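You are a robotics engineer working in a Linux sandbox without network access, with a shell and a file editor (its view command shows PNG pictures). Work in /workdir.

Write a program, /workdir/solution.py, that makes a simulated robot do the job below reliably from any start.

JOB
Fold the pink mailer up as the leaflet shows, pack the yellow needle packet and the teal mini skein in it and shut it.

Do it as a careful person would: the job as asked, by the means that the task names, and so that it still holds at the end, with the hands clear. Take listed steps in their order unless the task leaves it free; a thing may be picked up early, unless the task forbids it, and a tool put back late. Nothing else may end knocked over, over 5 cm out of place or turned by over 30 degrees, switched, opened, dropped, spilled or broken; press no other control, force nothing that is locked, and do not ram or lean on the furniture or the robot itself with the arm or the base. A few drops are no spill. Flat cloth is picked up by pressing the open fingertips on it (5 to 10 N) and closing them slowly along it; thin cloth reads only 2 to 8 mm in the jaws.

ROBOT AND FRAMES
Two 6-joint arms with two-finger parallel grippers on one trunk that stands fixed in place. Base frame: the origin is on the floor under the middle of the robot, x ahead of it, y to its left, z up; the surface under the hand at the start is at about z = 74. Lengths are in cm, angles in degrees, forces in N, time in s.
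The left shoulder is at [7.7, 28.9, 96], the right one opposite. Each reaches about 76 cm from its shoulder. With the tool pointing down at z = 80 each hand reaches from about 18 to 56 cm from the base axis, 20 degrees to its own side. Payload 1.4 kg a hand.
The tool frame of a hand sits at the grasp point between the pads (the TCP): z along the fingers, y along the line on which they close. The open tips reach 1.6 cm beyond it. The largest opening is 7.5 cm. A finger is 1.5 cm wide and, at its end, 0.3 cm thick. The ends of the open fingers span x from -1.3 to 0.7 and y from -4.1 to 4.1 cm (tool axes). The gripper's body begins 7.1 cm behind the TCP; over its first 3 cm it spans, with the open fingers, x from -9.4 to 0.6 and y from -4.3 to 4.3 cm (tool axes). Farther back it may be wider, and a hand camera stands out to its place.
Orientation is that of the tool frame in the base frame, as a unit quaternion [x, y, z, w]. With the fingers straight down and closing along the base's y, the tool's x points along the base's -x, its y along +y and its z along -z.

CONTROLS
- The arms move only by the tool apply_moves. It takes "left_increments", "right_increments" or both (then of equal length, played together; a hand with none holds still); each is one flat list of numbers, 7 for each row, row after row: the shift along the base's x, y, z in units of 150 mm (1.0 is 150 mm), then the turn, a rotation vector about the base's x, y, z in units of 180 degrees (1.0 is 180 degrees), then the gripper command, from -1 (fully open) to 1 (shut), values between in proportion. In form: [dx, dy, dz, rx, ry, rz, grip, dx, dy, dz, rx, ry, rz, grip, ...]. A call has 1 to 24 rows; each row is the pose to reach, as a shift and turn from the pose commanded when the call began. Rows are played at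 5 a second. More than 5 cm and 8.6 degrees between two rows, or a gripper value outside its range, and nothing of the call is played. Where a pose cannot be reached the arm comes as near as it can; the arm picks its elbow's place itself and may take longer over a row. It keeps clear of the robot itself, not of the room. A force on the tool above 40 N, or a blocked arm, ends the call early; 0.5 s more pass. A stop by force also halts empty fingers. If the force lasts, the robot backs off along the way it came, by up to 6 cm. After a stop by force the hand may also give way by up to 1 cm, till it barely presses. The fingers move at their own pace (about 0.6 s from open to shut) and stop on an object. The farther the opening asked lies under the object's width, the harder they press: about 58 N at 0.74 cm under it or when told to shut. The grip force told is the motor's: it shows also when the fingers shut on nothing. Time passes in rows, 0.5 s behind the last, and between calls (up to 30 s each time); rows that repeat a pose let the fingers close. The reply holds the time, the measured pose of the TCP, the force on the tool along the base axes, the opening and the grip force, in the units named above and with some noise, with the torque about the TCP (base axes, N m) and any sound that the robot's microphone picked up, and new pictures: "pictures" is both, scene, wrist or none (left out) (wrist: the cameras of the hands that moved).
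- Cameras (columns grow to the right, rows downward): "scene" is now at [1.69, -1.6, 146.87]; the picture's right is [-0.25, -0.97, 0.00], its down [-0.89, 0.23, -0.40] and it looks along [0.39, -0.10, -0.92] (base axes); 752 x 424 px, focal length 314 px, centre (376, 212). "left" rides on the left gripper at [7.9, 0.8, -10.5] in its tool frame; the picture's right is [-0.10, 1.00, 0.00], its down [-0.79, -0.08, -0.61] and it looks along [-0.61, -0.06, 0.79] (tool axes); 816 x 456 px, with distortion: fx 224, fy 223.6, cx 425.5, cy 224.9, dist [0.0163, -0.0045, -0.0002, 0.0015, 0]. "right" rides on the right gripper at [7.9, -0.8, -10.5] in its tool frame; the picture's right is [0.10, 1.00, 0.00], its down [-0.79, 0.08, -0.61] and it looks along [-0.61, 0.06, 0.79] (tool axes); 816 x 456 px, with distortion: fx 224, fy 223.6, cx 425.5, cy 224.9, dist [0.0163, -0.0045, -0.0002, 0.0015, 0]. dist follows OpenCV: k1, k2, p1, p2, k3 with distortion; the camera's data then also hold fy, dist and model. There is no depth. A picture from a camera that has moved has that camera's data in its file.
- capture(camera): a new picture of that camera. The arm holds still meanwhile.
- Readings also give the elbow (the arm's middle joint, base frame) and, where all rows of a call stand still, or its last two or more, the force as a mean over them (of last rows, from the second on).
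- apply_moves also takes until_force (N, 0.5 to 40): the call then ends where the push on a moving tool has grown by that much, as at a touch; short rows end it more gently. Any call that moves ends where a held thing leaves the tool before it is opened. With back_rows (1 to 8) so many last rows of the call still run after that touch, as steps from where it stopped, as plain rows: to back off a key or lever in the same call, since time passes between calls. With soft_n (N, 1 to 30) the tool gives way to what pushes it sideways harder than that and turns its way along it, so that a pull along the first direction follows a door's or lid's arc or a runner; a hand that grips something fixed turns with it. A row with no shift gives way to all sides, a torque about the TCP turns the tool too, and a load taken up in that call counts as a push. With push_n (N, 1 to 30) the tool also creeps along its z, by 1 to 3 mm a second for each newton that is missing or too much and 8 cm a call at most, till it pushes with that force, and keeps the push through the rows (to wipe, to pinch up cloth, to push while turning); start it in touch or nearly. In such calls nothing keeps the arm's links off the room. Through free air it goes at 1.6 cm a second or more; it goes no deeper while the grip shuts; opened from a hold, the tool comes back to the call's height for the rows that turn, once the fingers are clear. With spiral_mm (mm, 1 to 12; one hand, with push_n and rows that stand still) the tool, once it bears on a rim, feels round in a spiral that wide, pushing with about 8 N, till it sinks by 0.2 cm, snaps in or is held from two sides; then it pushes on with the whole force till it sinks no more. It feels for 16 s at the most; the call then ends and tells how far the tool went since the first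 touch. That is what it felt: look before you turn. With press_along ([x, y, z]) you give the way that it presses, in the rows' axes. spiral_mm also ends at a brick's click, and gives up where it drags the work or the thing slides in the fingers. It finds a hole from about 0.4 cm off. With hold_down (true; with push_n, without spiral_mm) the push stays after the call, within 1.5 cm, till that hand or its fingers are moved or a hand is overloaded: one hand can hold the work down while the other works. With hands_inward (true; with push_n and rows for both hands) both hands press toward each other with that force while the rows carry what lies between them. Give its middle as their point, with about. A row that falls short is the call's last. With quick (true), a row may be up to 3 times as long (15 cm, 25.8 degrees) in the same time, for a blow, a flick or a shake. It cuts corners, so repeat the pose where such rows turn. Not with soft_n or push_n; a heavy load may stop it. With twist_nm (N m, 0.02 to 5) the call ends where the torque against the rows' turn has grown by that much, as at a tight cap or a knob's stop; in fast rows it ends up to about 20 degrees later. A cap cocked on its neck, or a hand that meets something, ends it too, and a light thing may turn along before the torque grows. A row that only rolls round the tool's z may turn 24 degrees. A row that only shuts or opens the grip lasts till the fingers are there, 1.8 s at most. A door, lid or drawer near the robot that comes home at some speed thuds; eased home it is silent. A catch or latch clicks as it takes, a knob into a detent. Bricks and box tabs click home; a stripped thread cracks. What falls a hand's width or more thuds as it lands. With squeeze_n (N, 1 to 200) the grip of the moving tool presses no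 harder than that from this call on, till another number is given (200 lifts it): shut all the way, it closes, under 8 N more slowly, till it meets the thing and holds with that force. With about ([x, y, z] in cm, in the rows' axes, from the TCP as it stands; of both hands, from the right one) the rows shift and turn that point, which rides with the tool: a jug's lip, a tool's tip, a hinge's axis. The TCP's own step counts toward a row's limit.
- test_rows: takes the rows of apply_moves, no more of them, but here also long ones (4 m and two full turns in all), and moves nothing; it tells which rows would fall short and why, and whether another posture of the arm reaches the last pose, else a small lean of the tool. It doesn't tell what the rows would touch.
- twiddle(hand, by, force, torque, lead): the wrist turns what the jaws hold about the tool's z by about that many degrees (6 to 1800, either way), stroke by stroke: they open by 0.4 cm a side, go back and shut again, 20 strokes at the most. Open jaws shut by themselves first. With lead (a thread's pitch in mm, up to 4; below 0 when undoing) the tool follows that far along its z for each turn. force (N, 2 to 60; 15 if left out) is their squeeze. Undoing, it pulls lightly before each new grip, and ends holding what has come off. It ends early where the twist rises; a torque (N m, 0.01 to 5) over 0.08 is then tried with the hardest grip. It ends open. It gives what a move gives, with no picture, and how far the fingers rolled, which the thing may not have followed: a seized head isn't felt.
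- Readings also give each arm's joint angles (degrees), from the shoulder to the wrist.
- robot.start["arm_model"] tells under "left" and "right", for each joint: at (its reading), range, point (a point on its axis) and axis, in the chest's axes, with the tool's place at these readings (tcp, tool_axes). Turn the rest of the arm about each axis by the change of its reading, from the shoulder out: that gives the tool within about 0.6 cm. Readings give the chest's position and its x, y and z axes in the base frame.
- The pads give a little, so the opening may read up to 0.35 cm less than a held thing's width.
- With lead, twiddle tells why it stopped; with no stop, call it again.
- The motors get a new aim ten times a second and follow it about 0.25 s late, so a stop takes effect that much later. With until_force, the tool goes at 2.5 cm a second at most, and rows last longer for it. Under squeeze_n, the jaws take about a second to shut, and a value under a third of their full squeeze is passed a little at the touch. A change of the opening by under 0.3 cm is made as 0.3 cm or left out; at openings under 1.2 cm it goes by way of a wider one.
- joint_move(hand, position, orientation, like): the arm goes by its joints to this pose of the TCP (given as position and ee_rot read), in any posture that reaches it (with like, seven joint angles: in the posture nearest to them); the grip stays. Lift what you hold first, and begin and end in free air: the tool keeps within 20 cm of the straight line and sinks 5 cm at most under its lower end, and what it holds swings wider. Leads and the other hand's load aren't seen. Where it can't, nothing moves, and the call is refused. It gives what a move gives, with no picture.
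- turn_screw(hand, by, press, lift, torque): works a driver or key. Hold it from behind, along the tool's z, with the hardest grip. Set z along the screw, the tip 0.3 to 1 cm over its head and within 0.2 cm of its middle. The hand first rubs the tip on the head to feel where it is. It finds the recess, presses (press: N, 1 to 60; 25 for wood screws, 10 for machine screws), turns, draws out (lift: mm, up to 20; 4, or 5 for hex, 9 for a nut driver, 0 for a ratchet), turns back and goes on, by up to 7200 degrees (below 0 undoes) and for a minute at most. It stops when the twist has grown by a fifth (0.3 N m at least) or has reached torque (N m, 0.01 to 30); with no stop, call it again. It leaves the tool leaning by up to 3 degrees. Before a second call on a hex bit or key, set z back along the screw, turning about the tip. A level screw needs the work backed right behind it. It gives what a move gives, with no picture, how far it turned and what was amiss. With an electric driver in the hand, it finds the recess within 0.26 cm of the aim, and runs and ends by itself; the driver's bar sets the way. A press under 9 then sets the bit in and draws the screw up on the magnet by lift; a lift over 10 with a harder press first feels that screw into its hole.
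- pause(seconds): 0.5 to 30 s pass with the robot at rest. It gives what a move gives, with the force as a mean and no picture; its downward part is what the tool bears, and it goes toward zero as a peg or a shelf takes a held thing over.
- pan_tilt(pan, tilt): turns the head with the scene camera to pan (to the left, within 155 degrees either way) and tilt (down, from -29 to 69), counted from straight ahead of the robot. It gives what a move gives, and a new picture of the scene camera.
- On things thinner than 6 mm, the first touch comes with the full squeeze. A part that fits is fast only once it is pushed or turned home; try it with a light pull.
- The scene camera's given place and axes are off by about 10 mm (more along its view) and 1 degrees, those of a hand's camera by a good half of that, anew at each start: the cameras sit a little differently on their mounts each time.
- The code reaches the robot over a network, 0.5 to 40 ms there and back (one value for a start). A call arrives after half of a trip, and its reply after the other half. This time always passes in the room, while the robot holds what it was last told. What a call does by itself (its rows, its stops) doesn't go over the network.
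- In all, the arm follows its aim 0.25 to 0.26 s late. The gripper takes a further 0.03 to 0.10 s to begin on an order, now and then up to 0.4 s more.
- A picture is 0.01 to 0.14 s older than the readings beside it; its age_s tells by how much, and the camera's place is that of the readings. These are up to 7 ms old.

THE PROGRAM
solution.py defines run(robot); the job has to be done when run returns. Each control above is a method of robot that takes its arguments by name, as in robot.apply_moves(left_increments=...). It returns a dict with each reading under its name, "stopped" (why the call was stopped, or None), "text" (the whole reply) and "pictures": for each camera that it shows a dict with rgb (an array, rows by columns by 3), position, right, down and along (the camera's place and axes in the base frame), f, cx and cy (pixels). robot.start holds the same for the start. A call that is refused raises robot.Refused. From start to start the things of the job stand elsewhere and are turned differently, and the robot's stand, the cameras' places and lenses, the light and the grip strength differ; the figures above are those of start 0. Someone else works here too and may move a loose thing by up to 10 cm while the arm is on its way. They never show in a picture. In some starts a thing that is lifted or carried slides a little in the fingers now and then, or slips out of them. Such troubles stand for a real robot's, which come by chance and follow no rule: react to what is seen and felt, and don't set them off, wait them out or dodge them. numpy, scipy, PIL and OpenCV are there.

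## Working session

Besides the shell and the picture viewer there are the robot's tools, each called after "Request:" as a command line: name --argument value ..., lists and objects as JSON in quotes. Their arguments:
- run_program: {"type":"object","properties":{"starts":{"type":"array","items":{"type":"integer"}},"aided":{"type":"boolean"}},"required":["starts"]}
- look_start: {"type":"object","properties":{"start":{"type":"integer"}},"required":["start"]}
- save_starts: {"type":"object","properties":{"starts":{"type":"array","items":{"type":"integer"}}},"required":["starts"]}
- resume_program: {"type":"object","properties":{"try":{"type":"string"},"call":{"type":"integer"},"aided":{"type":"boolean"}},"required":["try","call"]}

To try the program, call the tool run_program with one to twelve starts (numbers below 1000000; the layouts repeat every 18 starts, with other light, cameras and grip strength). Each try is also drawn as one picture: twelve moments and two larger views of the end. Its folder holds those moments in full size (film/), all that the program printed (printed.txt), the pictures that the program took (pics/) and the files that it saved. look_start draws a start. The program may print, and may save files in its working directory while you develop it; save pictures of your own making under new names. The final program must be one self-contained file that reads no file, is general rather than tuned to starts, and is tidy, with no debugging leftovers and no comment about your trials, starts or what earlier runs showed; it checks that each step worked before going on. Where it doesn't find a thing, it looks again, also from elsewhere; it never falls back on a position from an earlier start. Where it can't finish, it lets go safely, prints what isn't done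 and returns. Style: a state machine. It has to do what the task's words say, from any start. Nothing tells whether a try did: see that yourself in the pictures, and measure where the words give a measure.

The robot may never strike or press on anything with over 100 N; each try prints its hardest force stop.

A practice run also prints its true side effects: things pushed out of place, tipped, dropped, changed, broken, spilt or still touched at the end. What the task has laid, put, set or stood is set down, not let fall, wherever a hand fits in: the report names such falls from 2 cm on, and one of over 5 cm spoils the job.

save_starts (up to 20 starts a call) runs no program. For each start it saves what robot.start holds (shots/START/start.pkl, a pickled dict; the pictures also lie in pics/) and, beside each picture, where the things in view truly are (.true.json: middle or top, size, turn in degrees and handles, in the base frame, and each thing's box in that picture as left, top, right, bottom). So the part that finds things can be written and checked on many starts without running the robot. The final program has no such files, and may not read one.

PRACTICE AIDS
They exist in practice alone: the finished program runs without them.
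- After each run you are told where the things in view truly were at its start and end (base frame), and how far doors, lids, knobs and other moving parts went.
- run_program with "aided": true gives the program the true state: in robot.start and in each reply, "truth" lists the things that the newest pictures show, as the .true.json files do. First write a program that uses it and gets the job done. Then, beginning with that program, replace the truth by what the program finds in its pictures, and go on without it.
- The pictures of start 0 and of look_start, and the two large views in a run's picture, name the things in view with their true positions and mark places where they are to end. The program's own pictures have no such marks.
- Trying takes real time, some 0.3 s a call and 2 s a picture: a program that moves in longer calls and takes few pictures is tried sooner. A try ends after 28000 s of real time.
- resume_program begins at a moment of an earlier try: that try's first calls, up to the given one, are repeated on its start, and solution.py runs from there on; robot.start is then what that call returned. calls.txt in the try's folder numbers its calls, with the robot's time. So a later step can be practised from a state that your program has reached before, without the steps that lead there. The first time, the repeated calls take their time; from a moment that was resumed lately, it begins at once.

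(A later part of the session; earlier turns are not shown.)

```bash
cd /workdir && cat lib1.py lib2.py
```

```text
import re

import cv2
import numpy as np
from scipy.spatial.transform import Rotation as Rot

# ---------------------------------------------------------------- geometry

TABLE = 74.0
SIGN = {'left': 1, 'right': -1}
OTHER = {'left': 'right', 'right': 'left'}
DOWN = np.diag([-1., 1., -1.])
JOINT_LOW = np.array([-148., -88., 2., -88., 2., -118.])
JOINT_HIGH = np.array([173., 118., 175., 88., 178., 118.])


def turn(axis, degrees):
    """Rotation matrix about x (0), y (1) or z (2)."""
    c, s = np.cos(np.radians(degrees)), np.sin(np.radians(degrees))
    return np.array([[[1, 0, 0], [0, c, -s], [0, s, c]],
                     [[c, 0, s], [0, 1, 0], [-s, 0, c]],
                     [[c, -s, 0], [s, c, 0], [0, 0, 1]]][axis], float)


def spin(vector):
    """Rotation matrix of a rotation vector in degrees."""
    return cv2.Rodrigues(np.radians(np.asarray(vector, float)))[0]


def between(first, second):
    """Rotation vector, in degrees, that takes one orientation to another."""
    return np.degrees(Rot.from_matrix(second @ first.T).as_rotvec())


def unit(vector):
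    vector = np.asarray(vector, float)
    return vector / (np.linalg.norm(vector, axis=-1, keepdims=True) + 1e-12)


def wrap(degrees):
    return (degrees + 180.) % 360. - 180.


def chain(side, q):
    """TCP position and orientation, and each joint's point and axis."""
    s = SIGN[side]
    links = [(2, 0, 0), (0, 0, 26.4), (24.5, 0, 6), (0, 0, -7.4), (0, 0, 0), (-4.4, 0, -16.63)]
    joints = [(2, -s, 0), (1, 1, 0), (1, 1, 90), (1, 1, 90), (0, s, 90), (2, s, 0)]
    p, R, points, axes = np.array([6., 30. * s, 96.]), np.eye(3), [], []
    for angle, link, (axis, sense, zero) in zip(q, links, joints):
        points.append(p)
        axes.append(sense * R[:, axis])
        R = R @ turn(axis, sense * (angle - zero))
        p = p + R @ link
    return p, R @ DOWN, np.array(points), np.array(axes)


def forward(side, q):
    return chain(side, q)[:2]


def inverse(side, p, R):
    """Joint angles for a TCP pose, elbow up; None if it is too far away."""
    s = SIGN[side]
    wrist = p - 4.4 * R[:, 0] - 16.63 * R[:, 2] - [6, 30 * s, 96]
    azimuth = np.degrees(np.arctan2(wrist[1], wrist[0]))
    local = turn(2, -azimuth) @ R
    z = local[:, 2]
    sway = np.degrees(np.arcsin(np.clip(z[1], -1, 1)))
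    pitch = np.arctan2(z[0], z[2]) % (2 * np.pi)
    out = np.hypot(wrist[0], wrist[1]) - 2 - 7.4 * np.sin(pitch)
    up = wrist[2] - 7.4 * np.cos(pitch)
    upper, fore = 26.4, np.hypot(24.5, 6)
    cosine = (out ** 2 + up ** 2 - upper ** 2 - fore ** 2) / (2 * upper * fore)
    if abs(cosine) > 1:
        return None
    bend = np.arccos(cosine)
    shoulder = np.degrees(np.arctan2(out, up) - np.arctan2(fore * np.sin(bend), upper + fore * cosine))
    elbow = np.degrees(bend + np.arctan2(6, 24.5))
    rest = (turn(1, np.degrees(pitch) - 180) @ turn(0, sway)).T @ local @ DOWN
    roll = np.degrees(np.arctan2(rest[1, 0], rest[0, 0]))
    return np.array([-s * azimuth, shoulder, elbow, np.degrees(pitch) - shoulder - elbow, 90 + s * sway, s * roll])


def joint_margin(q):
    return -99. if q is None else float(np.min(np.r_[q - JOINT_LOW, JOINT_HIGH - q]))


# ---------------------------------------------------------------- the mailer
# Mailer frame: u to the right, v toward the lid, z up from the table, origin under the middle of the base.

CARD = 0.29


def mirrored(outline):
    return [(-u, v) for u, v in outline[::-1]]


def cut_blank():
    """Panels as name: (parent, point on the crease, direction away from the crease, outline)."""
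    panels = {}
    for name, parent, crease, away, half in (
            ('base', None, 0, 1, [(9.33, -5.9), (9.33, 5.9)]),
            ('front', 'base', -5.9, -1, [(.45, -11.15), (.95, -11.6), (1.1, -12.16), (9, -12.16), (9, -5.9)]),
            ('back', 'base', 5.9, 1, [(9, 5.9), (9, 12.21)]),
            ('lid', 'back', 12.21, 1, [(8.2, 12.21), (8.2, 23.64)]),
            ('flap', 'lid', 23.64, 1, [(7.9, 23.64), (7.65, 27.8), (7.1, 28.85), (6.1, 29.3)])):
        panels[name] = (parent, (0, crease), (0, away), half + mirrored(half))
    ear = [(9, 6.2), (14.15, 6.2), (14.55, 6.6), (14.55, 10.4), (12, 11.8), (9, 11.95)]
    wing = [(8.2, 12.4), (10, 13), (11.5, 14.05), (12.7, 15.5), (13.68, 17.35), (13.68, 20.9), (8.2, 23.05)]
    for side, s in (('right', 1), ('left', -1)):
        for name, parent, crease, outline in (
                ('front ear', 'front', 9, [(u, -v) for u, v in ear[::-1]]),
                ('back ear', 'back', 9, ear),
                ('outer', 'base', 9.33, [(9.33, -6), (15.63, -6), (15.63, 6), (9.33, 6)]),
                ('top', side + ' outer', 15.63, [(15.63, -5.6), (16.33, -5.6), (16.33, 5.6), (15.63, 5.6)]),
                ('inner', side + ' top', 16.33, [(16.33, -5.6), (22.4, -5.3), (22.4, 5.3), (16.33, 5.6)]),
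                ('wing', 'lid', 8.2, wing)):
            panels[side + ' ' + name] = (parent, (s * crease, 0), (s, 0), outline if s > 0 else mirrored(outline))
    return panels


PANELS = cut_blank()
PANEL = {name: i for i, name in enumerate(PANELS)}
OUTLINES = [np.c_[outline, np.zeros(len(outline))] for _, _, _, outline in PANELS.values()]


def fold(angles):
    """Each panel's rotation and shift from the flat blank's coordinates to the mailer frame."""
    turns, shifts = [np.eye(3)], [np.array([0, 0, CARD / 2])]
    for angle, (parent, crease, (x, y), _) in zip(np.radians(angles[1:]), list(PANELS.values())[1:]):
        c, s = np.cos(angle), np.sin(angle)
        R = np.array([[c * x * x + y * y, 0, -s * x], [0, c * y * y + x * x, -s * y], [s * x, s * y, c]])
        point, k = np.array([*crease, 0.]), PANEL[parent]
        turns.append(turns[k] @ R)
        shifts.append(shifts[k] + turns[k] @ (point - R @ point))
    return np.array(turns), np.array(shifts)


def panel_corners(angles):
    """Each panel's outline in the mailer frame."""
    return [outline @ R.T + shift for outline, R, shift in zip(OUTLINES, *fold(angles))]


def sample_outlines(spacing=0.6):
    rows = []
    for i, (_, _, _, outline) in enumerate(PANELS.values()):
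        corners = np.array(outline, float)
        for a, b in zip(corners, np.roll(corners, -1, 0)):
            count, along = max(1, int(np.linalg.norm(b - a) / spacing)), unit(b - a)
            rows += [(i, *(a + (b - a) * (j + .5) / count), 0, along[1], -along[0], 0) for j in range(count)]
    rows = np.array(rows)
    return rows[:, 0].astype(int), rows[:, 1:4], rows[:, 4:7]


def raster_panels():
    masks = np.zeros((len(PANELS), 500, 500), np.uint8)
    for mask, (_, _, _, outline) in zip(masks, PANELS.values()):
        cv2.fillPoly(mask, [np.round((np.array(outline) + [25, 15]) * 160).astype(np.int32)], 1, shift=4)
    return masks > 0


RIM_PANEL, RIM_POINT, RIM_NORMAL = sample_outlines()
PANEL_MASKS = raster_panels()


def cast(eye, points, turns, shifts):
    """Where the ray from the eye through each point meets each panel (1: at the point, inf: nowhere)."""
    start = np.einsum('pij,pi->pj', turns, eye - shifts)
    ray = (points - eye) @ turns
    t = -start[:, None, 2] / np.where(abs(ray[..., 2]) < 1e-9, 1e-9, ray[..., 2])
    cell = np.clip(np.round((start[:, None, :2] + t[..., None] * ray[..., :2] + [25, 15]) * 10), 0, 499).astype(int)
    inside = PANEL_MASKS[np.arange(len(turns))[:, None], cell[..., 1], cell[..., 0]]
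    return np.where(inside & (t > 0), t, np.inf)


def rim_points(eye, angles, which=slice(None)):
    """Outline points on the faces toward the eye and in mid-card, their outward normals, the faces' normals."""
    turns, shifts = fold(angles)
    R = turns[RIM_PANEL[which]]
    middle = np.einsum('nij,nj->ni', R, RIM_POINT[which]) + shifts[RIM_PANEL[which]]
    face = R[:, :, 2] * np.sign(np.sum((eye - middle) * R[:, :, 2], 1))[:, None]
    return middle + face * CARD / 2, middle, np.einsum('nij,nj->ni', R, RIM_NORMAL[which]), face

from lib1 import *

# ---------------------------------------------------------------- seeing

CAMERA_AT = {side: np.array([7.9, 0.8 * s, -10.45]) for side, s in SIGN.items()}
FINGER_ENDS = np.array([[0.55, 3.93, 1.6], [0.55, -3.93, 1.6]])
TABLE_TINT = np.array([.14, 0., .16])
ITEMS = {'skein': np.array([8.8, 3.5, 3.6]), 'packet': np.array([8.5, 2.4, 1.7])}
PLAN_X, PLAN_Y = np.meshgrid(np.arange(0, 90, .5), np.arange(-70, 70, .5), indexing='ij')


def pick(image, pixels):
    pixels = np.atleast_2d(pixels).astype('f4')
    flat = pixels.reshape(len(pixels), -1, 2)
    values = cv2.remap(image, flat[..., 0], flat[..., 1], cv2.INTER_LINEAR, borderMode=cv2.BORDER_REPLICATE)
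    return values.reshape(pixels.shape[:-1] + image.shape[2:])


def read_pose(reading, side):
    return np.array(reading[side + '_position'], float), Rot.from_quat(reading[side + '_ee_rot']).as_matrix()


def white_balance(rgb):
    """Channel gains that give the table, the bluest large surface in view, its usual tint."""
    pixels = cv2.resize(np.asarray(rgb), None, fx=.125, fy=.125, interpolation=cv2.INTER_AREA).reshape(-1, 3) + 1.
    pixels = pixels[pixels.min(1) > .45 * np.quantile(pixels[:, 1], .8)]
    tint = np.log(pixels / pixels[:, 1:2])
    lilac = tint[:, 2] + .3 * tint[:, 0]
    mode = tint[np.argsort(lilac)[int(.95 * len(lilac))]]
    for _ in range(6):
        mode = np.median(tint[abs(tint - mode).max(1) < .06], 0)
    return np.exp(TABLE_TINT - mode).astype('f4')


def climb(score, x, units, steps=(4, 2, 1, .5)):
    """Pattern search: moves x by multiples of the rows of units for as long as the score grows."""
    best = score(x)
    for step in steps:
        for _ in range(6):
            before = best
            for move in units * step:
                for trial in (x + move, x - move):
                    value = score(trial)
                    if value > best:
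                        best, x = value, trial
                        break
            if best == before:
                break
    return best, x


class View:
    """One picture, with its lens, the readings that go with it, and its pixels sorted by colour."""

    def __init__(self, camera, picture, reading, gains):
        self.camera, self.rgb = camera, np.asarray(picture['rgb'])
        self.position = np.array(picture['position'], float)
        self.axes = Rot.from_matrix(np.c_[picture['right'], picture['down'], picture['along']]).as_matrix()
        self.focal = np.array([picture['f'], picture.get('fy', picture['f'])], float)
        self.centre = np.array([picture['cx'], picture['cy']], float)
        self.dist = np.array(picture.get('dist', np.zeros(5)), float)
        self.joints = {side: inverse(side, *read_pose(reading, side)) for side in SIGN}
        self.widths = {side: reading[side + '_grip_width'] for side in SIGN}
        if camera in SIGN:
            self.mount = read_pose(reading, camera)[1].T @ self.axes
        self.smooth = cv2.GaussianBlur(self.rgb.astype('f4') * gains, (0, 0), 0.7)
        red, green, blue = cv2.split(self.smooth)
        self.pink = red - 1.05 * blue - np.maximum(green - blue, 0)
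        red, green, blue = cv2.split(cv2.GaussianBlur(self.smooth, (0, 0), 0.8) + 1)
        warm, cool, lit = np.log(red / green), np.log(blue / green), np.maximum(red, green) > 22
        self.colours = {'card': lit & (warm > .25) & (cool > -.16) & (warm - cool > .2),
                        'table': lit & (warm > .05) & (warm < .27) & (cool > .085) & (cool < .28),
                        'skein': lit & (warm < -.3) & (cool > -.3) & (cool < .15),
                        'packet': lit & (warm > .08) & (warm < .4) & (cool < -.4)}
        self.evidence = {}

    def project(self, points, eye, axes):
        local = (points - eye) @ axes
        depth = np.maximum(local[..., 2], 1e-3)
        x, y = np.clip(local[..., 0] / depth, -2.6, 2.6), np.clip(local[..., 1] / depth, -2.6, 2.6)
        k1, k2, p1, p2, k3 = self.dist
        r = x * x + y * y
        gain = 1 + r * (k1 + r * (k2 + r * k3))
        bent = [x * gain + 2 * p1 * x * y + p2 * (r + 2 * x * x), y * gain + p1 * (r + 2 * y * y) + 2 * p2 * x * y]
        return np.stack(bent, -1) * self.focal + self.centre

    def sees(self, points, eye, axes, border=4):
        local, pixels = (points - eye) @ axes, self.project(points, eye, axes)
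        size = np.array(self.rgb.shape[1::-1])
        ahead = (local[..., 2] > 2) & (np.linalg.norm(local[..., :2], axis=-1) < 2.4 * local[..., 2])
        return ahead & np.all((pixels > border) & (pixels < size - 1 - border), -1)

    def silhouette(self, polygons, eye, axes):
        """The mask, at half size, that these polygons in space cover."""
        pixels = self.project(np.concatenate(polygons), eye, axes)
        pixels = np.round((pixels - .5) * 4).astype(np.int32)
        mask, first = np.zeros(np.array(self.rgb.shape[:2]) // 2, np.uint8), 0
        for polygon in polygons:
            cv2.fillPoly(mask, [pixels[first:first + len(polygon)]], 1, shift=3)
            first += len(polygon)
        return mask

    def support(self, colour, polygons, eye, axes, middle):
        """How well a thing of this shape covers its colour and spares the background, in square cm."""
        if colour not in self.evidence:
            against = self.colours['table'] | self.colours['card']
            weight = np.where(self.colours[colour], 1, np.where(against, -1, -.4 * (self.smooth[..., 1] > 70)))
            self.evidence[colour] = cv2.resize(weight.astype('f4'), None, fx=.5, fy=.5, interpolation=cv2.INTER_AREA)
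        mask = self.silhouette(polygons, eye, axes)
        covered = cv2.mean(self.evidence[colour], mask)[0] * cv2.countNonZero(mask)
        return covered * (2 * np.linalg.norm(middle - eye) / self.focal[0]) ** 2

    def plan(self, mask, eye, axes, height=0.):
        """A mask as seen from straight above, on the grid PLAN_X, PLAN_Y, if all lay this high over the table."""
        points = np.stack([PLAN_X, PLAN_Y, np.full(PLAN_X.shape, TABLE + height)], -1)
        return pick(mask.astype('f4'), self.project(points, eye, axes)) * self.sees(points, eye, axes, 1)


def item_faces(name, place):
    """The faces of a box as large as the item, lying at x, y with a yaw."""
    ring = np.array([[-1, -1], [1, -1], [1, 1], [-1, 1]])
    faces = [np.insert(ring, axis, sign, 1) for axis in range(3) for sign in (-1, 1)]
    middle = np.array([place[0], place[1], TABLE + ITEMS[name][2] / 2])
    return [middle + (face * ITEMS[name] / 2) @ turn(2, place[2]).T for face in faces]


def find_item(name, sights):
    """The item's x, y and yaw from (view, eye, axes) triples; None if no view shows it."""
    view, eye, axes = max(sights, key=lambda s: s[0].plan(s[0].colours[name], *s[1:]).sum())
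    plan = view.plan(view.colours[name], eye, axes, ITEMS[name][2] / 2)
    peak = np.unravel_index(cv2.GaussianBlur(plan, (0, 0), 5).argmax(), plan.shape)
    blob = (plan > .5) & (np.hypot(PLAN_X - PLAN_X[peak], PLAN_Y - PLAN_Y[peak]) < 9)
    if blob.sum() < 1.3 * ITEMS[name][0] * ITEMS[name][1]:
        return None
    middle = np.array([PLAN_X[blob].mean(), PLAN_Y[blob].mean(), TABLE])

    def score(place):
        faces = item_faces(name, place)
        return sum(view.support(name, faces, eye, axes, middle) for view, eye, axes in sights)

    start = max((np.r_[middle[:2], yaw] for yaw in range(-90, 90, 15)), key=score)
    x, y, yaw = climb(score, start, np.diag([.2, .2, 2.]))[1]
    return np.array([x, y, (yaw + 90) % 180 - 90])


def match_outline(view, eye, axes, angles, reach):
    """Pairs the mailer's outline with the nearest edges of pink: rim indices, pixels, normals, number sought."""
    points, middle, outward, face = rim_points(eye, angles)
    free = np.isinf(cast(eye, middle + .45 * outward, *fold(angles))).all(0)
    i = np.flatnonzero(free & view.sees(points, eye, axes))
    if not len(i):
        return i, np.zeros((0, 2)), np.zeros((0, 2)), 0
    pixels = view.project(points[i], eye, axes)
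    along = view.project(points[i] + .05 * np.cross(face[i], outward[i]), eye, axes) - pixels
    normal = unit(np.c_[along[:, 1], -along[:, 0]])
    normal *= np.sign(np.sum(normal * (view.project(points[i] + .05 * outward[i], eye, axes) - pixels), 1))[:, None]
    steps = np.arange(-reach - 3, reach + 3.1, .5)
    line = pixels[:, None] + steps[None, :, None] * normal[:, None]
    pink, colour = pick(view.pink, line), pick(view.smooth, line)[:, :-12]
    drop, inside, outside, steps = pink[:, 4:-8] - pink[:, 8:-4], pink[:, :-12], pink[:, 12:], steps[6:-6]
    edge = (inside > .18 * colour[..., 0]) & (outside < .5 * inside) & (inside > 12)
    score = np.where(edge, drop / np.maximum(inside, 10), 0) * np.exp(-.5 * (steps / reach) ** 2)
    row, k = np.arange(len(i)), np.clip(score.argmax(1), 1, len(steps) - 2)
    for _ in range(3):
        k = np.clip(k + (drop[row, k + 1] > drop[row, k]) - 1 * (drop[row, k - 1] > drop[row, k]), 1, len(steps) - 2)
    a, b, c = drop[row, k - 1], drop[row, k], drop[row, k + 1]
    offset = steps[k] + .5 * np.clip((a - c) / (2 * np.minimum(a - 2 * b + c, -1e-3)), -1, 1)
    found = pixels + offset[:, None] * normal
    beyond = 4 + .5 * view.focal[0] / ((points[i] - eye) @ axes)[:, 2]
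    lit = pick(view.smooth, found + beyond[:, None] * normal)[:, 2] > .85 * colour[row, k, 2]
    keep = (score.max(1) > .25) & lit
    return i[keep], found[keep], normal[keep], len(i)


def find_finger_ends(views):
    """Pixels of the two open fingers' ends: they stay dark while the background changes between views."""
    view = views[0]
    bright = np.sort([v.rgb.mean(2) for v in views], 0)[round(.8 * (len(views) - 1))].astype('f4')
    ends = []
    for guess in view.project(FINGER_ENDS, CAMERA_AT[view.camera], view.mount):
        x, y = guess.astype(int) - 30
        patch = cv2.resize(bright[y:y + 80, x:x + 60], None, fx=4, fy=4, interpolation=cv2.INTER_CUBIC)
        level = cv2.threshold(np.clip(patch, 0, 255).astype('u1'), 0, 1, cv2.THRESH_OTSU)[0]
        for _ in range(2):
            labels = cv2.connectedComponents((patch < level).astype('u1'))[1]
            rows, columns = np.nonzero(labels == np.bincount(labels[-1][labels[-1] > 0], minlength=2).argmax())
            top = rows.min()
            middle = columns[rows < top + 10].mean()
            above = patch[max(top - 24, 0):max(top - 12, 1), max(int(middle) - 10, 0):int(middle) + 10]
            level = (np.median(patch[rows, columns][rows < top + 60]) + np.median(above)) / 2
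        ends.append([x + (middle + .5) / 4 - .5, y + top / 4 - .5])
    return np.array(ends)


class Belief:
    """Kalman estimate of the arms' joint offsets, the cameras' mounts, and the mailer's pose and fold angles."""

    OFFSETS = {'left': slice(0, 6), 'right': slice(6, 12)}
    MOUNT = {'left': slice(12, 18), 'right': slice(18, 24), 'scene': slice(24, 30)}
    SHIFT = {'left': slice(30, 33), 'right': slice(33, 36)}
    POSE, ANGLES = slice(36, 42), slice(42, 42 + len(PANELS))
    BACKLASH = np.array([.1, .12, .1, .15, .2, .3])

    def __init__(self):
        self.x = np.zeros(self.ANGLES.stop)
        self.x[self.POSE] = [40, 0, TABLE, 0, 0, -90]
        spread = ([1.2, 1, 1, 3, 3, 3] * 2 + [.5] * 12 + [1, 1, 1.5, 1, 1, 1]
                  + [.5] * 6 + [20, 20, .05, .05, .05, 90] + [.02] * len(PANELS))
        link = np.eye(len(self.x))
        for side, s in SIGN.items():
            p, _, points, axes = chain(side, inverse(side, np.array([35, 10 * s, 85.]), DOWN))
            link[self.SHIFT[side], self.OFFSETS[side]] = -np.radians(np.cross(axes, p - points)).T
        self.cov = link @ np.diag(np.square(spread)) @ link.T

    def reset(self, k, value, spread):
        self.x[k], self.cov[k, :], self.cov[:, k] = value, 0, 0
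        self.cov[k, k] = spread ** 2

    def expect(self, panel, angle, spread):
        self.reset(self.ANGLES.start + PANEL[panel], angle, spread)

    def place(self, x, y, yaw, spread, spread_yaw):
        for k, value, s in ((0, x, spread), (1, y, spread), (5, yaw, spread_yaw)):
            self.reset(self.POSE.start + k, value, s)

    def loosen(self, spread, spread_yaw):
        for k, s in ((0, spread), (1, spread), (5, spread_yaw)):
            self.cov[self.POSE.start + k, self.POSE.start + k] += s ** 2

    def unsettle(self, spread):
        """Allows for a small change in the panels that have been bent and are not locked."""
        for k in range(self.ANGLES.start, self.ANGLES.stop):
            if self.cov[k, k] > .01:
                self.cov[k, k] += spread ** 2

    def angle(self, panel):
        return self.x[self.ANGLES][PANEL[panel]]

    def spread(self, panel):
        return np.sqrt(np.diag(self.cov)[self.ANGLES][PANEL[panel]])

    def frame(self, x=None):
        pose = (self.x if x is None else x)[self.POSE]
        return pose[:3].copy(), spin([pose[3], pose[4], 0]) @ turn(2, pose[5])

    def camera(self, view, x=None, lash=np.zeros(6)):
        """The camera's true place and axes in the base frame."""
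        x = self.x if x is None else x
        mount = x[self.MOUNT[view.camera]]
        if view.camera == 'scene':
            return view.position + view.axes @ (mount[:3] + .1 * lash[:3]), view.axes @ spin(mount[3:] + .1 * lash[3:])
        p, R = forward(view.camera, view.joints[view.camera] + x[self.OFFSETS[view.camera]] + lash)
        p = p + x[self.SHIFT[view.camera]]
        return p + R @ (CAMERA_AT[view.camera] + mount[:3]), R @ spin(mount[3:]) @ view.mount

    def eye(self, view, x=None, lash=np.zeros(6)):
        """The camera's place and axes in the mailer frame."""
        (origin, frame), (p, R) = self.frame(x), self.camera(view, x, lash)
        return frame.T @ (p - origin), frame.T @ R

    def learn_finger_ends(self, views):
        view, seen = views[0], find_finger_ends(views).ravel()
        k = self.MOUNT[view.camera]

        def predict(mount):
            return view.project(FINGER_ENDS, CAMERA_AT[view.camera] + mount[:3], spin(mount[3:]) @ view.mount).ravel()

        x = self.x.copy()
        for _ in range(3):
            slope = np.zeros((4, len(x)))
            slope[:, k] = np.array([(predict(x[k] + 1e-3 * e) - predict(x[k])) / 1e-3 for e in np.eye(6)]).T
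            gain = self.cov @ slope.T @ np.linalg.inv(slope @ self.cov @ slope.T + .6 ** 2 * np.eye(4))
            x = self.x + gain @ (seen - predict(x[k]) + slope @ (x - self.x))
        self.x, self.cov = x, self.cov - gain @ slope @ self.cov

    def linearise(self, view, x, lash, i, found, normal):
        """Distances of the matched edges from the predicted outline, and their slopes over state and backlash."""
        eye, axes = self.eye(view, x, lash)
        angles = x[self.ANGLES]
        points = rim_points(eye, angles, i)[0]

        def miss(points, eye, axes):
            return np.sum((view.project(points, eye, axes) - found) * normal, 1)

        error, full = miss(points, eye, axes), np.r_[x, lash]
        slope = np.zeros((len(i), len(full)))
        used = np.r_[self.MOUNT[view.camera], self.POSE, len(x):len(full)]
        if view.camera in SIGN:
            used = np.r_[used, self.OFFSETS[view.camera], self.SHIFT[view.camera]]
        for k, step in zip(used, 1e-3 * np.eye(len(full))[used]):
            moved = full + step
            slope[:, k] = (miss(points, *self.eye(view, moved[:-6], moved[-6:])) - error) / 1e-3
        for k in np.flatnonzero(np.diag(self.cov)[self.ANGLES] > .01):
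            bent = rim_points(eye, angles + 1e-2 * np.eye(len(angles))[k], i)[0]
            slope[:, self.ANGLES.start + k] = np.clip((miss(bent, eye, axes) - error) / 1e-2, -20, 20)
        return error, slope

    def fit(self, views, reaches, start=None):
        """Fits the outline in the views: state, covariance, and the number of edge points that agree."""
        n = len(self.x)
        prior = np.diag(np.r_[np.zeros(n), np.tile(self.BACKLASH ** -2, len(views))])
        prior[:n, :n] = np.linalg.inv(self.cov)
        mean = np.r_[self.x, np.zeros(6 * len(views))]
        state = mean.copy()
        if start is not None:
            state[:n] = start
        for reach in reaches:
            slots = [np.r_[:n, n + 6 * j:n + 6 * j + 6] for j in range(len(views))]
            matches = [match_outline(view, *self.eye(view, state[:n], state[slot[n:]]), state[self.ANGLES], reach)
                       for view, slot in zip(views, slots)]
            scale = max(.6, reach / 4)
            for _ in range(2):
                info, pull, agree = prior.copy(), prior @ (state - mean), 0
                for view, slot, match in zip(views, slots, matches):
                    if len(match[0]):
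                        error, slope = self.linearise(view, state[:n], state[slot[n:]], *match[:3])
                        weight = (1 + (error / scale) ** 2) ** -2 / (2 * scale) ** 2
                        info[np.ix_(slot, slot)] += slope.T @ (slope * weight[:, None])
                        pull[slot] += slope.T @ (weight * error)
                        agree += int(np.sum(abs(error) < 1.2))
                state = state - np.linalg.solve(info, pull)
        return state[:n], np.linalg.inv(info)[:n, :n], agree

    def update(self, views, reaches=(8, 5, 3, 3), start=None):
        for side in SIGN:
            for block, spread in ((self.SHIFT[side], .04), (self.OFFSETS[side], .03)):
                self.cov[block, block] += spread ** 2 * np.eye(block.stop - block.start)
        self.x, self.cov, agree = self.fit(views, reaches, start)
        return agree

    def polygons(self, x=None):
        """The panels' outlines in the base frame."""
        origin, frame = self.frame(x)
        return [origin + corners @ frame.T for corners in panel_corners((self.x if x is None else x)[self.ANGLES])]

    def misfit(self, view):
        """The share of the mailer's silhouette that shows table, or that card next to it sticks out by."""
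        mask = view.silhouette(self.polygons(), *self.camera(view))
        inner, outer, around = (cv2.morphologyEx(mask, kind, np.ones((size, size), 'u1')) > 0 for kind, size in
                                ((cv2.MORPH_ERODE, 3), (cv2.MORPH_DILATE, 3), (cv2.MORPH_DILATE, 13)))
        table, card = (view.colours[colour][:2 * len(mask):2, :2 * len(mask.T):2] for colour in ('table', 'card'))
        if np.sum(card & inner) < .1 * inner.sum():
            return 1.
        return (np.sum(table & inner) + np.sum(card & around & ~outer)) / max(inner.sum(), 1)

    def locate(self, view):
        """Searches the whole table for the mailer as it is thought to be folded."""
        eye, axes = self.camera(view)
        seen = view.plan(view.colours['card'], eye, axes) - view.plan(view.colours['table'], eye, axes)
        seen = cv2.copyMakeBorder(seen, 50, 50, 50, 50, cv2.BORDER_CONSTANT)
        trial, best = self.x.copy(), (-np.inf,)
        trial[self.POSE][:2] = 40, 0
        for yaw in range(-180, 180, 5):
            trial[self.POSE][5] = yaw
            mask = cv2.resize(view.silhouette(self.polygons(trial), eye, axes), None, fx=2, fy=2)
            _, value, _, (column, row) = cv2.minMaxLoc(cv2.matchTemplate(seen, view.plan(mask, eye, axes), cv2.TM_CCORR))
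            best = max(best, (value, 40 + (row - 50) / 2, (column - 50) / 2, wrap(yaw + 90) - 90))
        self.place(*best[1:], 1, 3)

    def aim_camera(self, view):
        """Moves the estimate, within its spread, to where the silhouette in this view fits best."""
        eye, axes = self.eye(view)
        slope = np.array([np.r_[moved - eye, 20 * np.radians(between(axes, turned))] for moved, turned in
                          (self.eye(view, self.x + step) for step in 1e-3 * np.eye(len(self.x)))]).T / 1e-3
        variance, directions = np.linalg.eigh(slope @ self.cov @ slope.T)
        units = (self.cov @ slope.T @ directions / np.sqrt(variance)).T

        def score(z):
            x = self.x + z @ units
            return view.support('card', self.polygons(x), *self.camera(view, x), self.frame(x)[0]) - z @ z

        return self.x + climb(score, np.zeros(6), np.eye(6), (1, .5, .25, .12))[1] @ units

    def choose(self, views, outcomes):
        """Takes on the outcome (panel: angle) whose silhouette fits the views best, with pose and angles adjusted."""
        cameras, middle, results = [self.camera(view) for view in views], self.frame()[0], []
        for outcome in outcomes:
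            expected, free = self.x.copy(), [self.ANGLES.start + PANEL[panel] for panel in outcome]
            expected[free] = list(outcome.values())

            def score(x):
                polygons = self.polygons(x)
                return (sum(view.support('card', polygons, *camera, middle) for view, camera in zip(views, cameras))
                        - .15 * np.sum(abs(x - expected)[free]))

            units = np.eye(len(expected))[[*(self.POSE.start + np.array([0, 1, 5])), *free]]
            results.append((*climb(score, expected, units * np.c_[[.25, .25, 1] + [3] * len(free)]), outcome))
        _, x, outcome = max(results, key=lambda result: result[0])
        self.place(*x[self.POSE][[0, 1, 5]], .5, 1.5)
        for panel in outcome:
            self.expect(panel, x[self.ANGLES][PANEL[panel]], 4)
```

```bash
cd /workdir && cat lib3.py dev3.py mk.py
```

```text
from lib2 import *

# ---------------------------------------------------------------- moving

TIP = np.array([0.1, 0., 1.6])
FRICTION = np.array([.06, .3, .3, .65, .55, .8])
STIFFNESS = np.array([240., 380., 380., 15., 15., 13.])


class Trouble(Exception):
    """A step of the job cannot be done as planned."""


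class Slipped(Trouble):
    """What the hand carried has left it."""


def attitude(yaw=0., inward=0., ahead=0.):
    """The right hand's orientation in the mailer frame: turned about itself (0: camera to the front,
    90: camera outward), then with the tips leaning inward, then with the tips leaning toward the lid."""
    return turn(0, ahead) @ turn(1, inward) @ turn(2, 90 + yaw) @ DOWN


def fingertip(finger, width):
    """The end of the right hand's inner (1) or outer (-1) finger, in the tool frame."""
    return TIP + [0, finger * (width / 2 + .15), 0]


class Pose:
    """A true pose of the TCP in the base frame, the opening, and the force that a point of the hand shall exert."""

    def __init__(self, p, R, width=None, force=None, tip=TIP):
        self.p, self.R, self.width, self.tip = np.array(p, float), R, width, tip
        self.force = np.zeros(3) if force is None else np.array(force, float)

    def toward(self, other, part):
        return Pose(self.p + part * (other.p - self.p), spin(part * between(self.R, other.R)) @ self.R,
                    self.width + part * (other.width - self.width), self.force + part * (other.force - self.force),
                    self.tip + part * (other.tip - self.tip))

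    def moved(self, shift=(0, 0, 0), width=None, force=None):
        return Pose(self.p + shift, self.R, width, force, self.tip)


class Arm:
    """What one arm was last told, and how its joints' friction is being made up for."""

    def __init__(self, side, reading):
        self.sent = read_pose(reading, side)
        self.joints = inverse(side, *self.sent)
        self.lead, self.trim = np.zeros(6), np.zeros(6)
        self.aim = Pose(*self.sent, reading[side + '_grip_width'])


class Rig:
    """The robot, driven in true poses: readings and commands pass through the belief's calibration."""

    def __init__(self, robot):
        self.robot, self.reading, self.belief = robot, robot.start, Belief()
        self.arms, self.gains = {side: Arm(side, robot.start) for side in SIGN}, {}

    def call(self, control, **arguments):
        reply = getattr(self.robot, control)(**arguments)
        if 'left_position' in reply:
            self.reading = reply
        return reply

    def view(self, camera):
        picture = self.call('capture', camera=camera)['pictures'][camera]
        if camera not in self.gains:
            self.gains[camera] = white_balance(picture['rgb'])
        return View(camera, picture, self.reading, self.gains[camera])

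    def wait(self, seconds):
        self.call('pause', seconds=seconds)

    def joints_read(self, side):
        q = inverse(side, *read_pose(self.reading, side))
        return np.delete(self.reading[side + '_joint angles'], 2) if q is None else q

    def joints_for(self, side, pose):
        q = inverse(side, pose.p - self.belief.x[Belief.SHIFT[side]], pose.R)
        return None if q is None else q - self.belief.x[Belief.OFFSETS[side]]

    def pose_at(self, side, q):
        p, R = forward(side, q + self.belief.x[Belief.OFFSETS[side]])
        return Pose(p + self.belief.x[Belief.SHIFT[side]], R)

    def pose(self, side):
        return self.pose_at(side, self.joints_read(side))

    def on(self, side, point, R, width=None, force=(0, 0, 0), tip=TIP):
        """The pose that puts a hand's tip on a point of the mailer frame; for the left hand all is mirrored."""
        origin, frame = self.belief.frame()
        frame, mirror = frame * [-SIGN[side], 1, 1], np.array([1, -SIGN[side], 1])
        return Pose(origin + frame @ (point - R @ tip), frame @ R * mirror, width, frame @ force, tip * mirror)

    def command(self, side, pose):
        """The pose to send so that the arm gets to this true pose in spite of friction, and exerts its force."""
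        arm, q = self.arms[side], self.joints_for(side, pose)
        if q is None:
            raise Trouble(f'the {side} arm cannot reach {np.round(pose.p)}')
        arm.lead = np.clip(arm.lead + 8 * (q - arm.joints), -FRICTION, FRICTION)
        arm.joints, arm.aim = q, pose
        p, R, points, axes = chain(side, q)
        torque = np.cross(axes, p + R @ pose.tip - points) @ pose.force / 100
        q = q + arm.lead + arm.trim + np.degrees(torque / STIFFNESS)
        return forward(side, np.clip(q, JOINT_LOW + .5, JOINT_HIGH - .5))

    def move(self, step=3., squeeze=None, carrying=False, **paths):
        """Plays the hands' lists of poses together, at so many cm a row."""
        paths = {side: path if isinstance(path, list) else [path] for side, path in paths.items()}
        rows = []
        for k in range(max(map(len, paths.values()))):
            legs, count = {}, 1
            for side, path in paths.items():
                start, goal = self.arms[side].aim, path[min(k, len(path) - 1)]
                goal = Pose(goal.p, goal.R, start.width if goal.width is None else goal.width, goal.force, goal.tip)
                legs[side] = start, goal
                count = max(count, np.linalg.norm(goal.p - start.p) / step, np.linalg.norm(goal.force - start.force) / 3,
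                            np.linalg.norm(between(start.R, goal.R)) / min(7., 6. * step),
                            abs(goal.width - start.width) / (2 * step))
            count = int(np.ceil(count - 1e-6))
            for j in range(1, count + 1):
                poses = {side: start.toward(goal, j / count) for side, (start, goal) in legs.items()}
                rows.append({side: Pose(*self.command(side, pose), pose.width) for side, pose in poses.items()})
        self.play(rows, squeeze, carrying)

    def short_rows(self, rows):
        """The rows, with more between them where a step would be too long."""
        last, short = {side: Pose(*self.arms[side].sent, row.width) for side, row in rows[0].items()}, []
        for row in rows:
            count = int(max(max(np.linalg.norm(row[s].p - last[s].p) / 4.8,
                                np.linalg.norm(between(last[s].R, row[s].R)) / 8.4) for s in row)) + 1
            short += [{s: last[s].toward(row[s], j / count) for s in row} for j in range(1, count + 1)]
            last = row
        return short

    def play(self, rows, squeeze, carrying):
        """Sends the rows. Card that slides out from between the fingers ends a call, but not the move."""
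        stops = 0
        while rows:
            rows, arguments = self.short_rows(rows), {'squeeze_n': squeeze} if squeeze else {}
            batch, rows = rows[:24], rows[24:]
            for side in batch[0]:
                p, R = self.arms[side].sent
                arguments[side + '_increments'] = [
                    float(value) for row in batch for value in
                    (*(row[side].p - p) / 15, *between(R, row[side].R) / 180, np.clip(1 - row[side].width / 3.75, -1, 1))]
            stopped = self.call('apply_moves', **arguments)['stopped']
            for side, row in batch[-1].items():
                self.arms[side].sent = row.p, row.R
            if stopped:
                stops, slid, number = stops + 1, 'left the tool' in stopped, re.search(r'row (\d+)', stopped)
                if carrying or not slid or stops > 8:
                    for side in SIGN:
                        self.forget_command(side)
                    raise (Slipped if slid else Trouble)(stopped)
                holding = {side: Pose(*arm.sent, arm.aim.width) for side, arm in self.arms.items()}
                rows = [{**holding, **row} for row in batch[int(number[1]) - 1 if number else 0:] + rows]
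                for side, arm in self.arms.items():
                    arm.sent = read_pose(self.reading, side)

    def forget_command(self, side):
        """Takes up the arm where it stands, after a move that ended early."""
        arm, width = self.arms[side], self.arms[side].aim.width
        arm.sent, arm.joints, arm.aim = read_pose(self.reading, side), self.joints_read(side), self.pose(side)
        arm.lead, arm.aim.width = np.zeros(6), width

    def miss(self, side):
        now, aim = self.pose(side), self.arms[side].aim
        return now.p + now.R @ TIP - aim.p - aim.R @ TIP

    def settle(self, *sides, within=0.1):
        """Nudges free hands until their tips are where they were sent."""
        for _ in range(4):
            off = [side for side in sides if np.linalg.norm(self.miss(side)) > within]
            if not off:
                return
            for side in off:
                arm = self.arms[side]
                error = arm.joints - self.joints_read(side)
                lead = np.clip(arm.lead + np.where(abs(error) > .15 * FRICTION + .05, 8 * error, 0), -FRICTION, FRICTION)
                arm.trim = np.clip(arm.trim + np.where(abs(lead - arm.lead) < .1 * FRICTION, .7 * error, 0), -1.5, 1.5)
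                arm.lead = lead
            self.move(**{side: self.arms[side].aim for side in off})
from job import *
import pickle, time, sys, copy, traceback
np.set_printoptions(precision=1,suppress=True,linewidth=200)
def short(n): return n.replace('pink mailer ','').replace(' wall','').replace('lid wing','wing').replace('tuck ','')
AB={n:(''.join(w[0] for w in n.split()).upper() if ' ' in n else n) for n in PANELS}
CFG=dict(fix=True,load=None,until=None)
class Done(Exception): pass
class DevJob(Job):
    def __init__(s,robot):
        super().__init__(robot); s.n=0; s.truth={}; s.log=[]; s.shots=[]; s.looks=[]; s.state=None; s.note(robot.start); s.out=open('log.txt','w'); s.rows=[]
    def note(s,r):
        for t in r.get('truth') or []: s.truth[short(t['name'])]=t
    def tang(s): return np.array([s.truth.get(n,{}).get('now',0.) for n in PANELS])
    def tpose(s): m=s.truth.get('pink mailer'); return np.array([*m['centre'][:2],m['yaw']]) if m else np.zeros(3)
    def say(s,*a): print(*a,file=s.out,flush=True)
    def command(s,side,pose):
        s.rows.append((side,pose.p,pose.R,pose.width)); return super().command(side,pose)
    def call(s,control,**a):
        r=super().call(control,**a); s.n+=1; s.note(r); f=sys._getframe(1)
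        while f.f_code.co_name in('play','move','wait','view','call'): f=f.f_back
        tag=f'{f.f_code.co_name}:{f.f_lineno-f.f_code.co_firstlineno}'
        if control=='capture':
            pic=r['pictures'][a['camera']]; s.shots.append(dict(n=s.n,tag=tag,camera=a['camera'],pic={k:v for k,v in pic.items() if k!='rgb'},key=int(np.asarray(pic['rgb'])[::7,::7].sum()),reading={k:v for k,v in s.reading.items() if k.startswith(('left','right'))},tpose=s.tpose(),tang=s.tang(),x=s.belief.x.copy(),items={k:t for k,t in s.truth.items() if 'skein' in k or 'packet' in k})); return r
        o,F=s.belief.frame(); A=s.tang(); last=s.log[-1]['ang'] if s.log else 0*A; hs=[h for h in SIGN if h+'_increments' in a]; w=[]
        for h in hs:
            P=s.pose(h); aim=s.arms[h].aim; w.append(f"{h[0].upper()}{F.T@(P.p+P.R@aim.tip-o)} e{F.T@(P.p+P.R@aim.tip-aim.p-aim.R@aim.tip)} f{(F.T@r[h+'_force']).round().astype(int)} w{r[h+'_grip_width']:.1f}")
        m=s.truth.get('pink mailer',{}); moved=not s.log or abs(s.tpose()-s.log[-1]['pose']).max()>.25 or m.get('tilt')
        extra=[l[:70] for l in r['text'].split('\n') if l and 'allow a turn' not in l and not l.startswith(('left_','right_','time_s','chest','head pan','scene'))]
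        s.say(re.sub(r' +',' ',f" {s.n} {tag} {' '.join(w)} {(str(s.tpose())+(' t%d'%m['tilt'] if m.get('tilt') else '')) if moved else ''} "+' '.join(f'{AB[n]}={A[i]:.0f}' for n,i in PANEL.items() if abs(A[i]-last[i])>=1)+' '+' | '.join(extra)).replace('[ ','['))
        s.log.append(dict(n=s.n,tag=tag,state=s.state,pose=s.tpose(),ang=A,frame=(o,F),rows=s.rows,hands={h:(s.pose(h).p,s.pose(h).R,s.reading[h+'_grip_width']) for h in SIGN})); s.rows=[]
        return r
    def compare(s,kind):
        B=s.belief; e=B.x[B.POSE][[0,1,5]]-s.tpose(); e[2]=wrap(e[2]); A=s.tang(); d=B.x[B.ANGLES]-A
        if not s.truth: s.say(' ',kind,B.x[B.POSE][[0,1,5]],' '.join(f'{AB[n]}={B.angle(n):.0f}' for n in PANELS if abs(B.angle(n))>1),s.items); return
        lim=np.array([25 if 'ear' in n or 'top' in n or 'inner' in n else 5 for n in PANELS]); bad=np.hypot(*e[:2])>1.5 or abs(e[2])>4 or np.any(abs(d)>lim)
        it=''
        for n,p in s.items.items():
            t=[t for k,t in s.truth.items() if n in k]
            if t and kind=='review':
                ei=p-[*t[0]['centre'][:2],t[0]['yaw']]; ei[2]=wrap(2*ei[2])/2
                if abs(ei/[.7,.7,8]).max()>1: it+=f' {n}{ei}'
        s.say(re.sub(r' +',' ',f"  {'BAD ' if bad else ''}{kind} err{e} "+' '.join(f'{AB[n]}={B.angle(n):.0f}/{A[i]:.0f}' for n,i in PANEL.items() if abs(d[i])>=2)+it))
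        if bad and CFG['fix']:
            if np.hypot(*e[:2])>1.5 or abs(e[2])>4: B.place(*s.tpose(),.5,1)
            for n,i in PANEL.items():
                if abs(d[i])>lim[i]: B.expect(n,A[i],2)
    def record(s,kind,f):
        d=dict(kind=kind,state=s.state,x=s.belief.x.copy(),cov=s.belief.cov.copy(),outcomes=s.outcomes,first=len(s.shots),locked=set(s.locked),items=dict(s.items)); s.looks.append(d); t=time.process_time()
        try: f()
        finally: d.update(last=len(s.shots),after=s.belief.x.copy(),cpu=time.process_time()-t,gains=s.gains)
        s.compare(kind)
    def review(s): s.record('review',super().review)
    def glance(s,side): s.record('glance',lambda:Job.glance(s,side))
    def calibrate(s): s.record('calibrate',super().calibrate); s.say('  offsets',s.belief.x[:12],'flat',s.flat_x,'near',s.near_edge)
    def step(s,state):
        if state[0]==CFG['until']: raise Done
        s.state=state; s.tries[state]-=1; s.save(); s.tries[state]+=1
        s.say(f'== {s.n}',*state,s.tpose(),' '.join(f'{AB[n]}={a:.0f}' for n,a in zip(PANELS,s.tang()) if abs(a)>=1 and not(abs(a-90)<5 and n.split()[0] in s.locked and 'wing' not in n)),f"t={s.reading['time_s']:.0f}")
        super().step(state)
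    def save(s):
        d={k:v for k,v in s.__dict__.items() if k not in('robot','reading','out','log','shots','looks','rows','belief','arms')}
        pickle.dump((d,s.belief.x,s.belief.cov,{h:(a.sent,a.joints,a.lead,(a.aim.p,a.aim.R,a.aim.width,a.aim.force)) for h,a in s.arms.items()}),open(f'ck{s.n}.pkl','wb'))
    def load(s,path):
        d,s.belief.x,s.belief.cov,arms=pickle.load(open(path,'rb')); t=s.truth; s.__dict__.update(d); s.truth.update(t)
        for h,t in arms.items(): a=s.arms[h]; a.sent,a.joints,a.lead=t[:3]; a.aim=Pose(*t[3])
def run(robot):
    global print
    g=DevJob(robot); import builtins
    def print(*a,**k):
        if 'file' in k: return builtins.print(*a,**k)
        builtins.print(*a,file=g.out,flush=True); builtins.print(*[str(x)[:90] for x in a])
    if CFG['load']: g.load(CFG['load'])
    try: g.run()
    except Done: pass
    except Exception: print('CRASH',traceback.format_exc()[-600:]); g.say(traceback.format_exc())
    g.say('== end',g.n,g.tpose(),' '.join(f'{AB[n]}={a:.0f}' for n,a in zip(PANELS,g.tang())),f"t={g.reading['time_s']:.0f} cpu={time.process_time():.0f}")
    pickle.dump(dict(log=g.log,shots=g.shots,looks=g.looks),open('data.pkl','wb'))
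# mk.py [final] [key=value ...]: builds solution.py (dev build unless "final")
import sys,re,glob
a=sys.argv[1:]; files=['lib1.py','lib2.py','lib3.py','job.py']+([] if 'final' in a else ['dev3.py']); src=''
for f in files: src+=('\n' if src else '')+re.sub(r'^from (dev\w*|lib\w*|job) import \*\n','',open(f).read().lstrip('\n'),flags=re.M)
for kv in a:
    if '=' in kv:
        k,v=kv.split('=')
        if k=='load': r,n=v.split('/'); v=glob.glob(f'/workdir/runs/{r}_*/ck{n}.pkl')[0]
        src+=f'CFG[{k!r}]={(v if k!="fix" else v=="1")!r}\n'
open('solution.py','w').write(src); compile(src,'s','exec')
```

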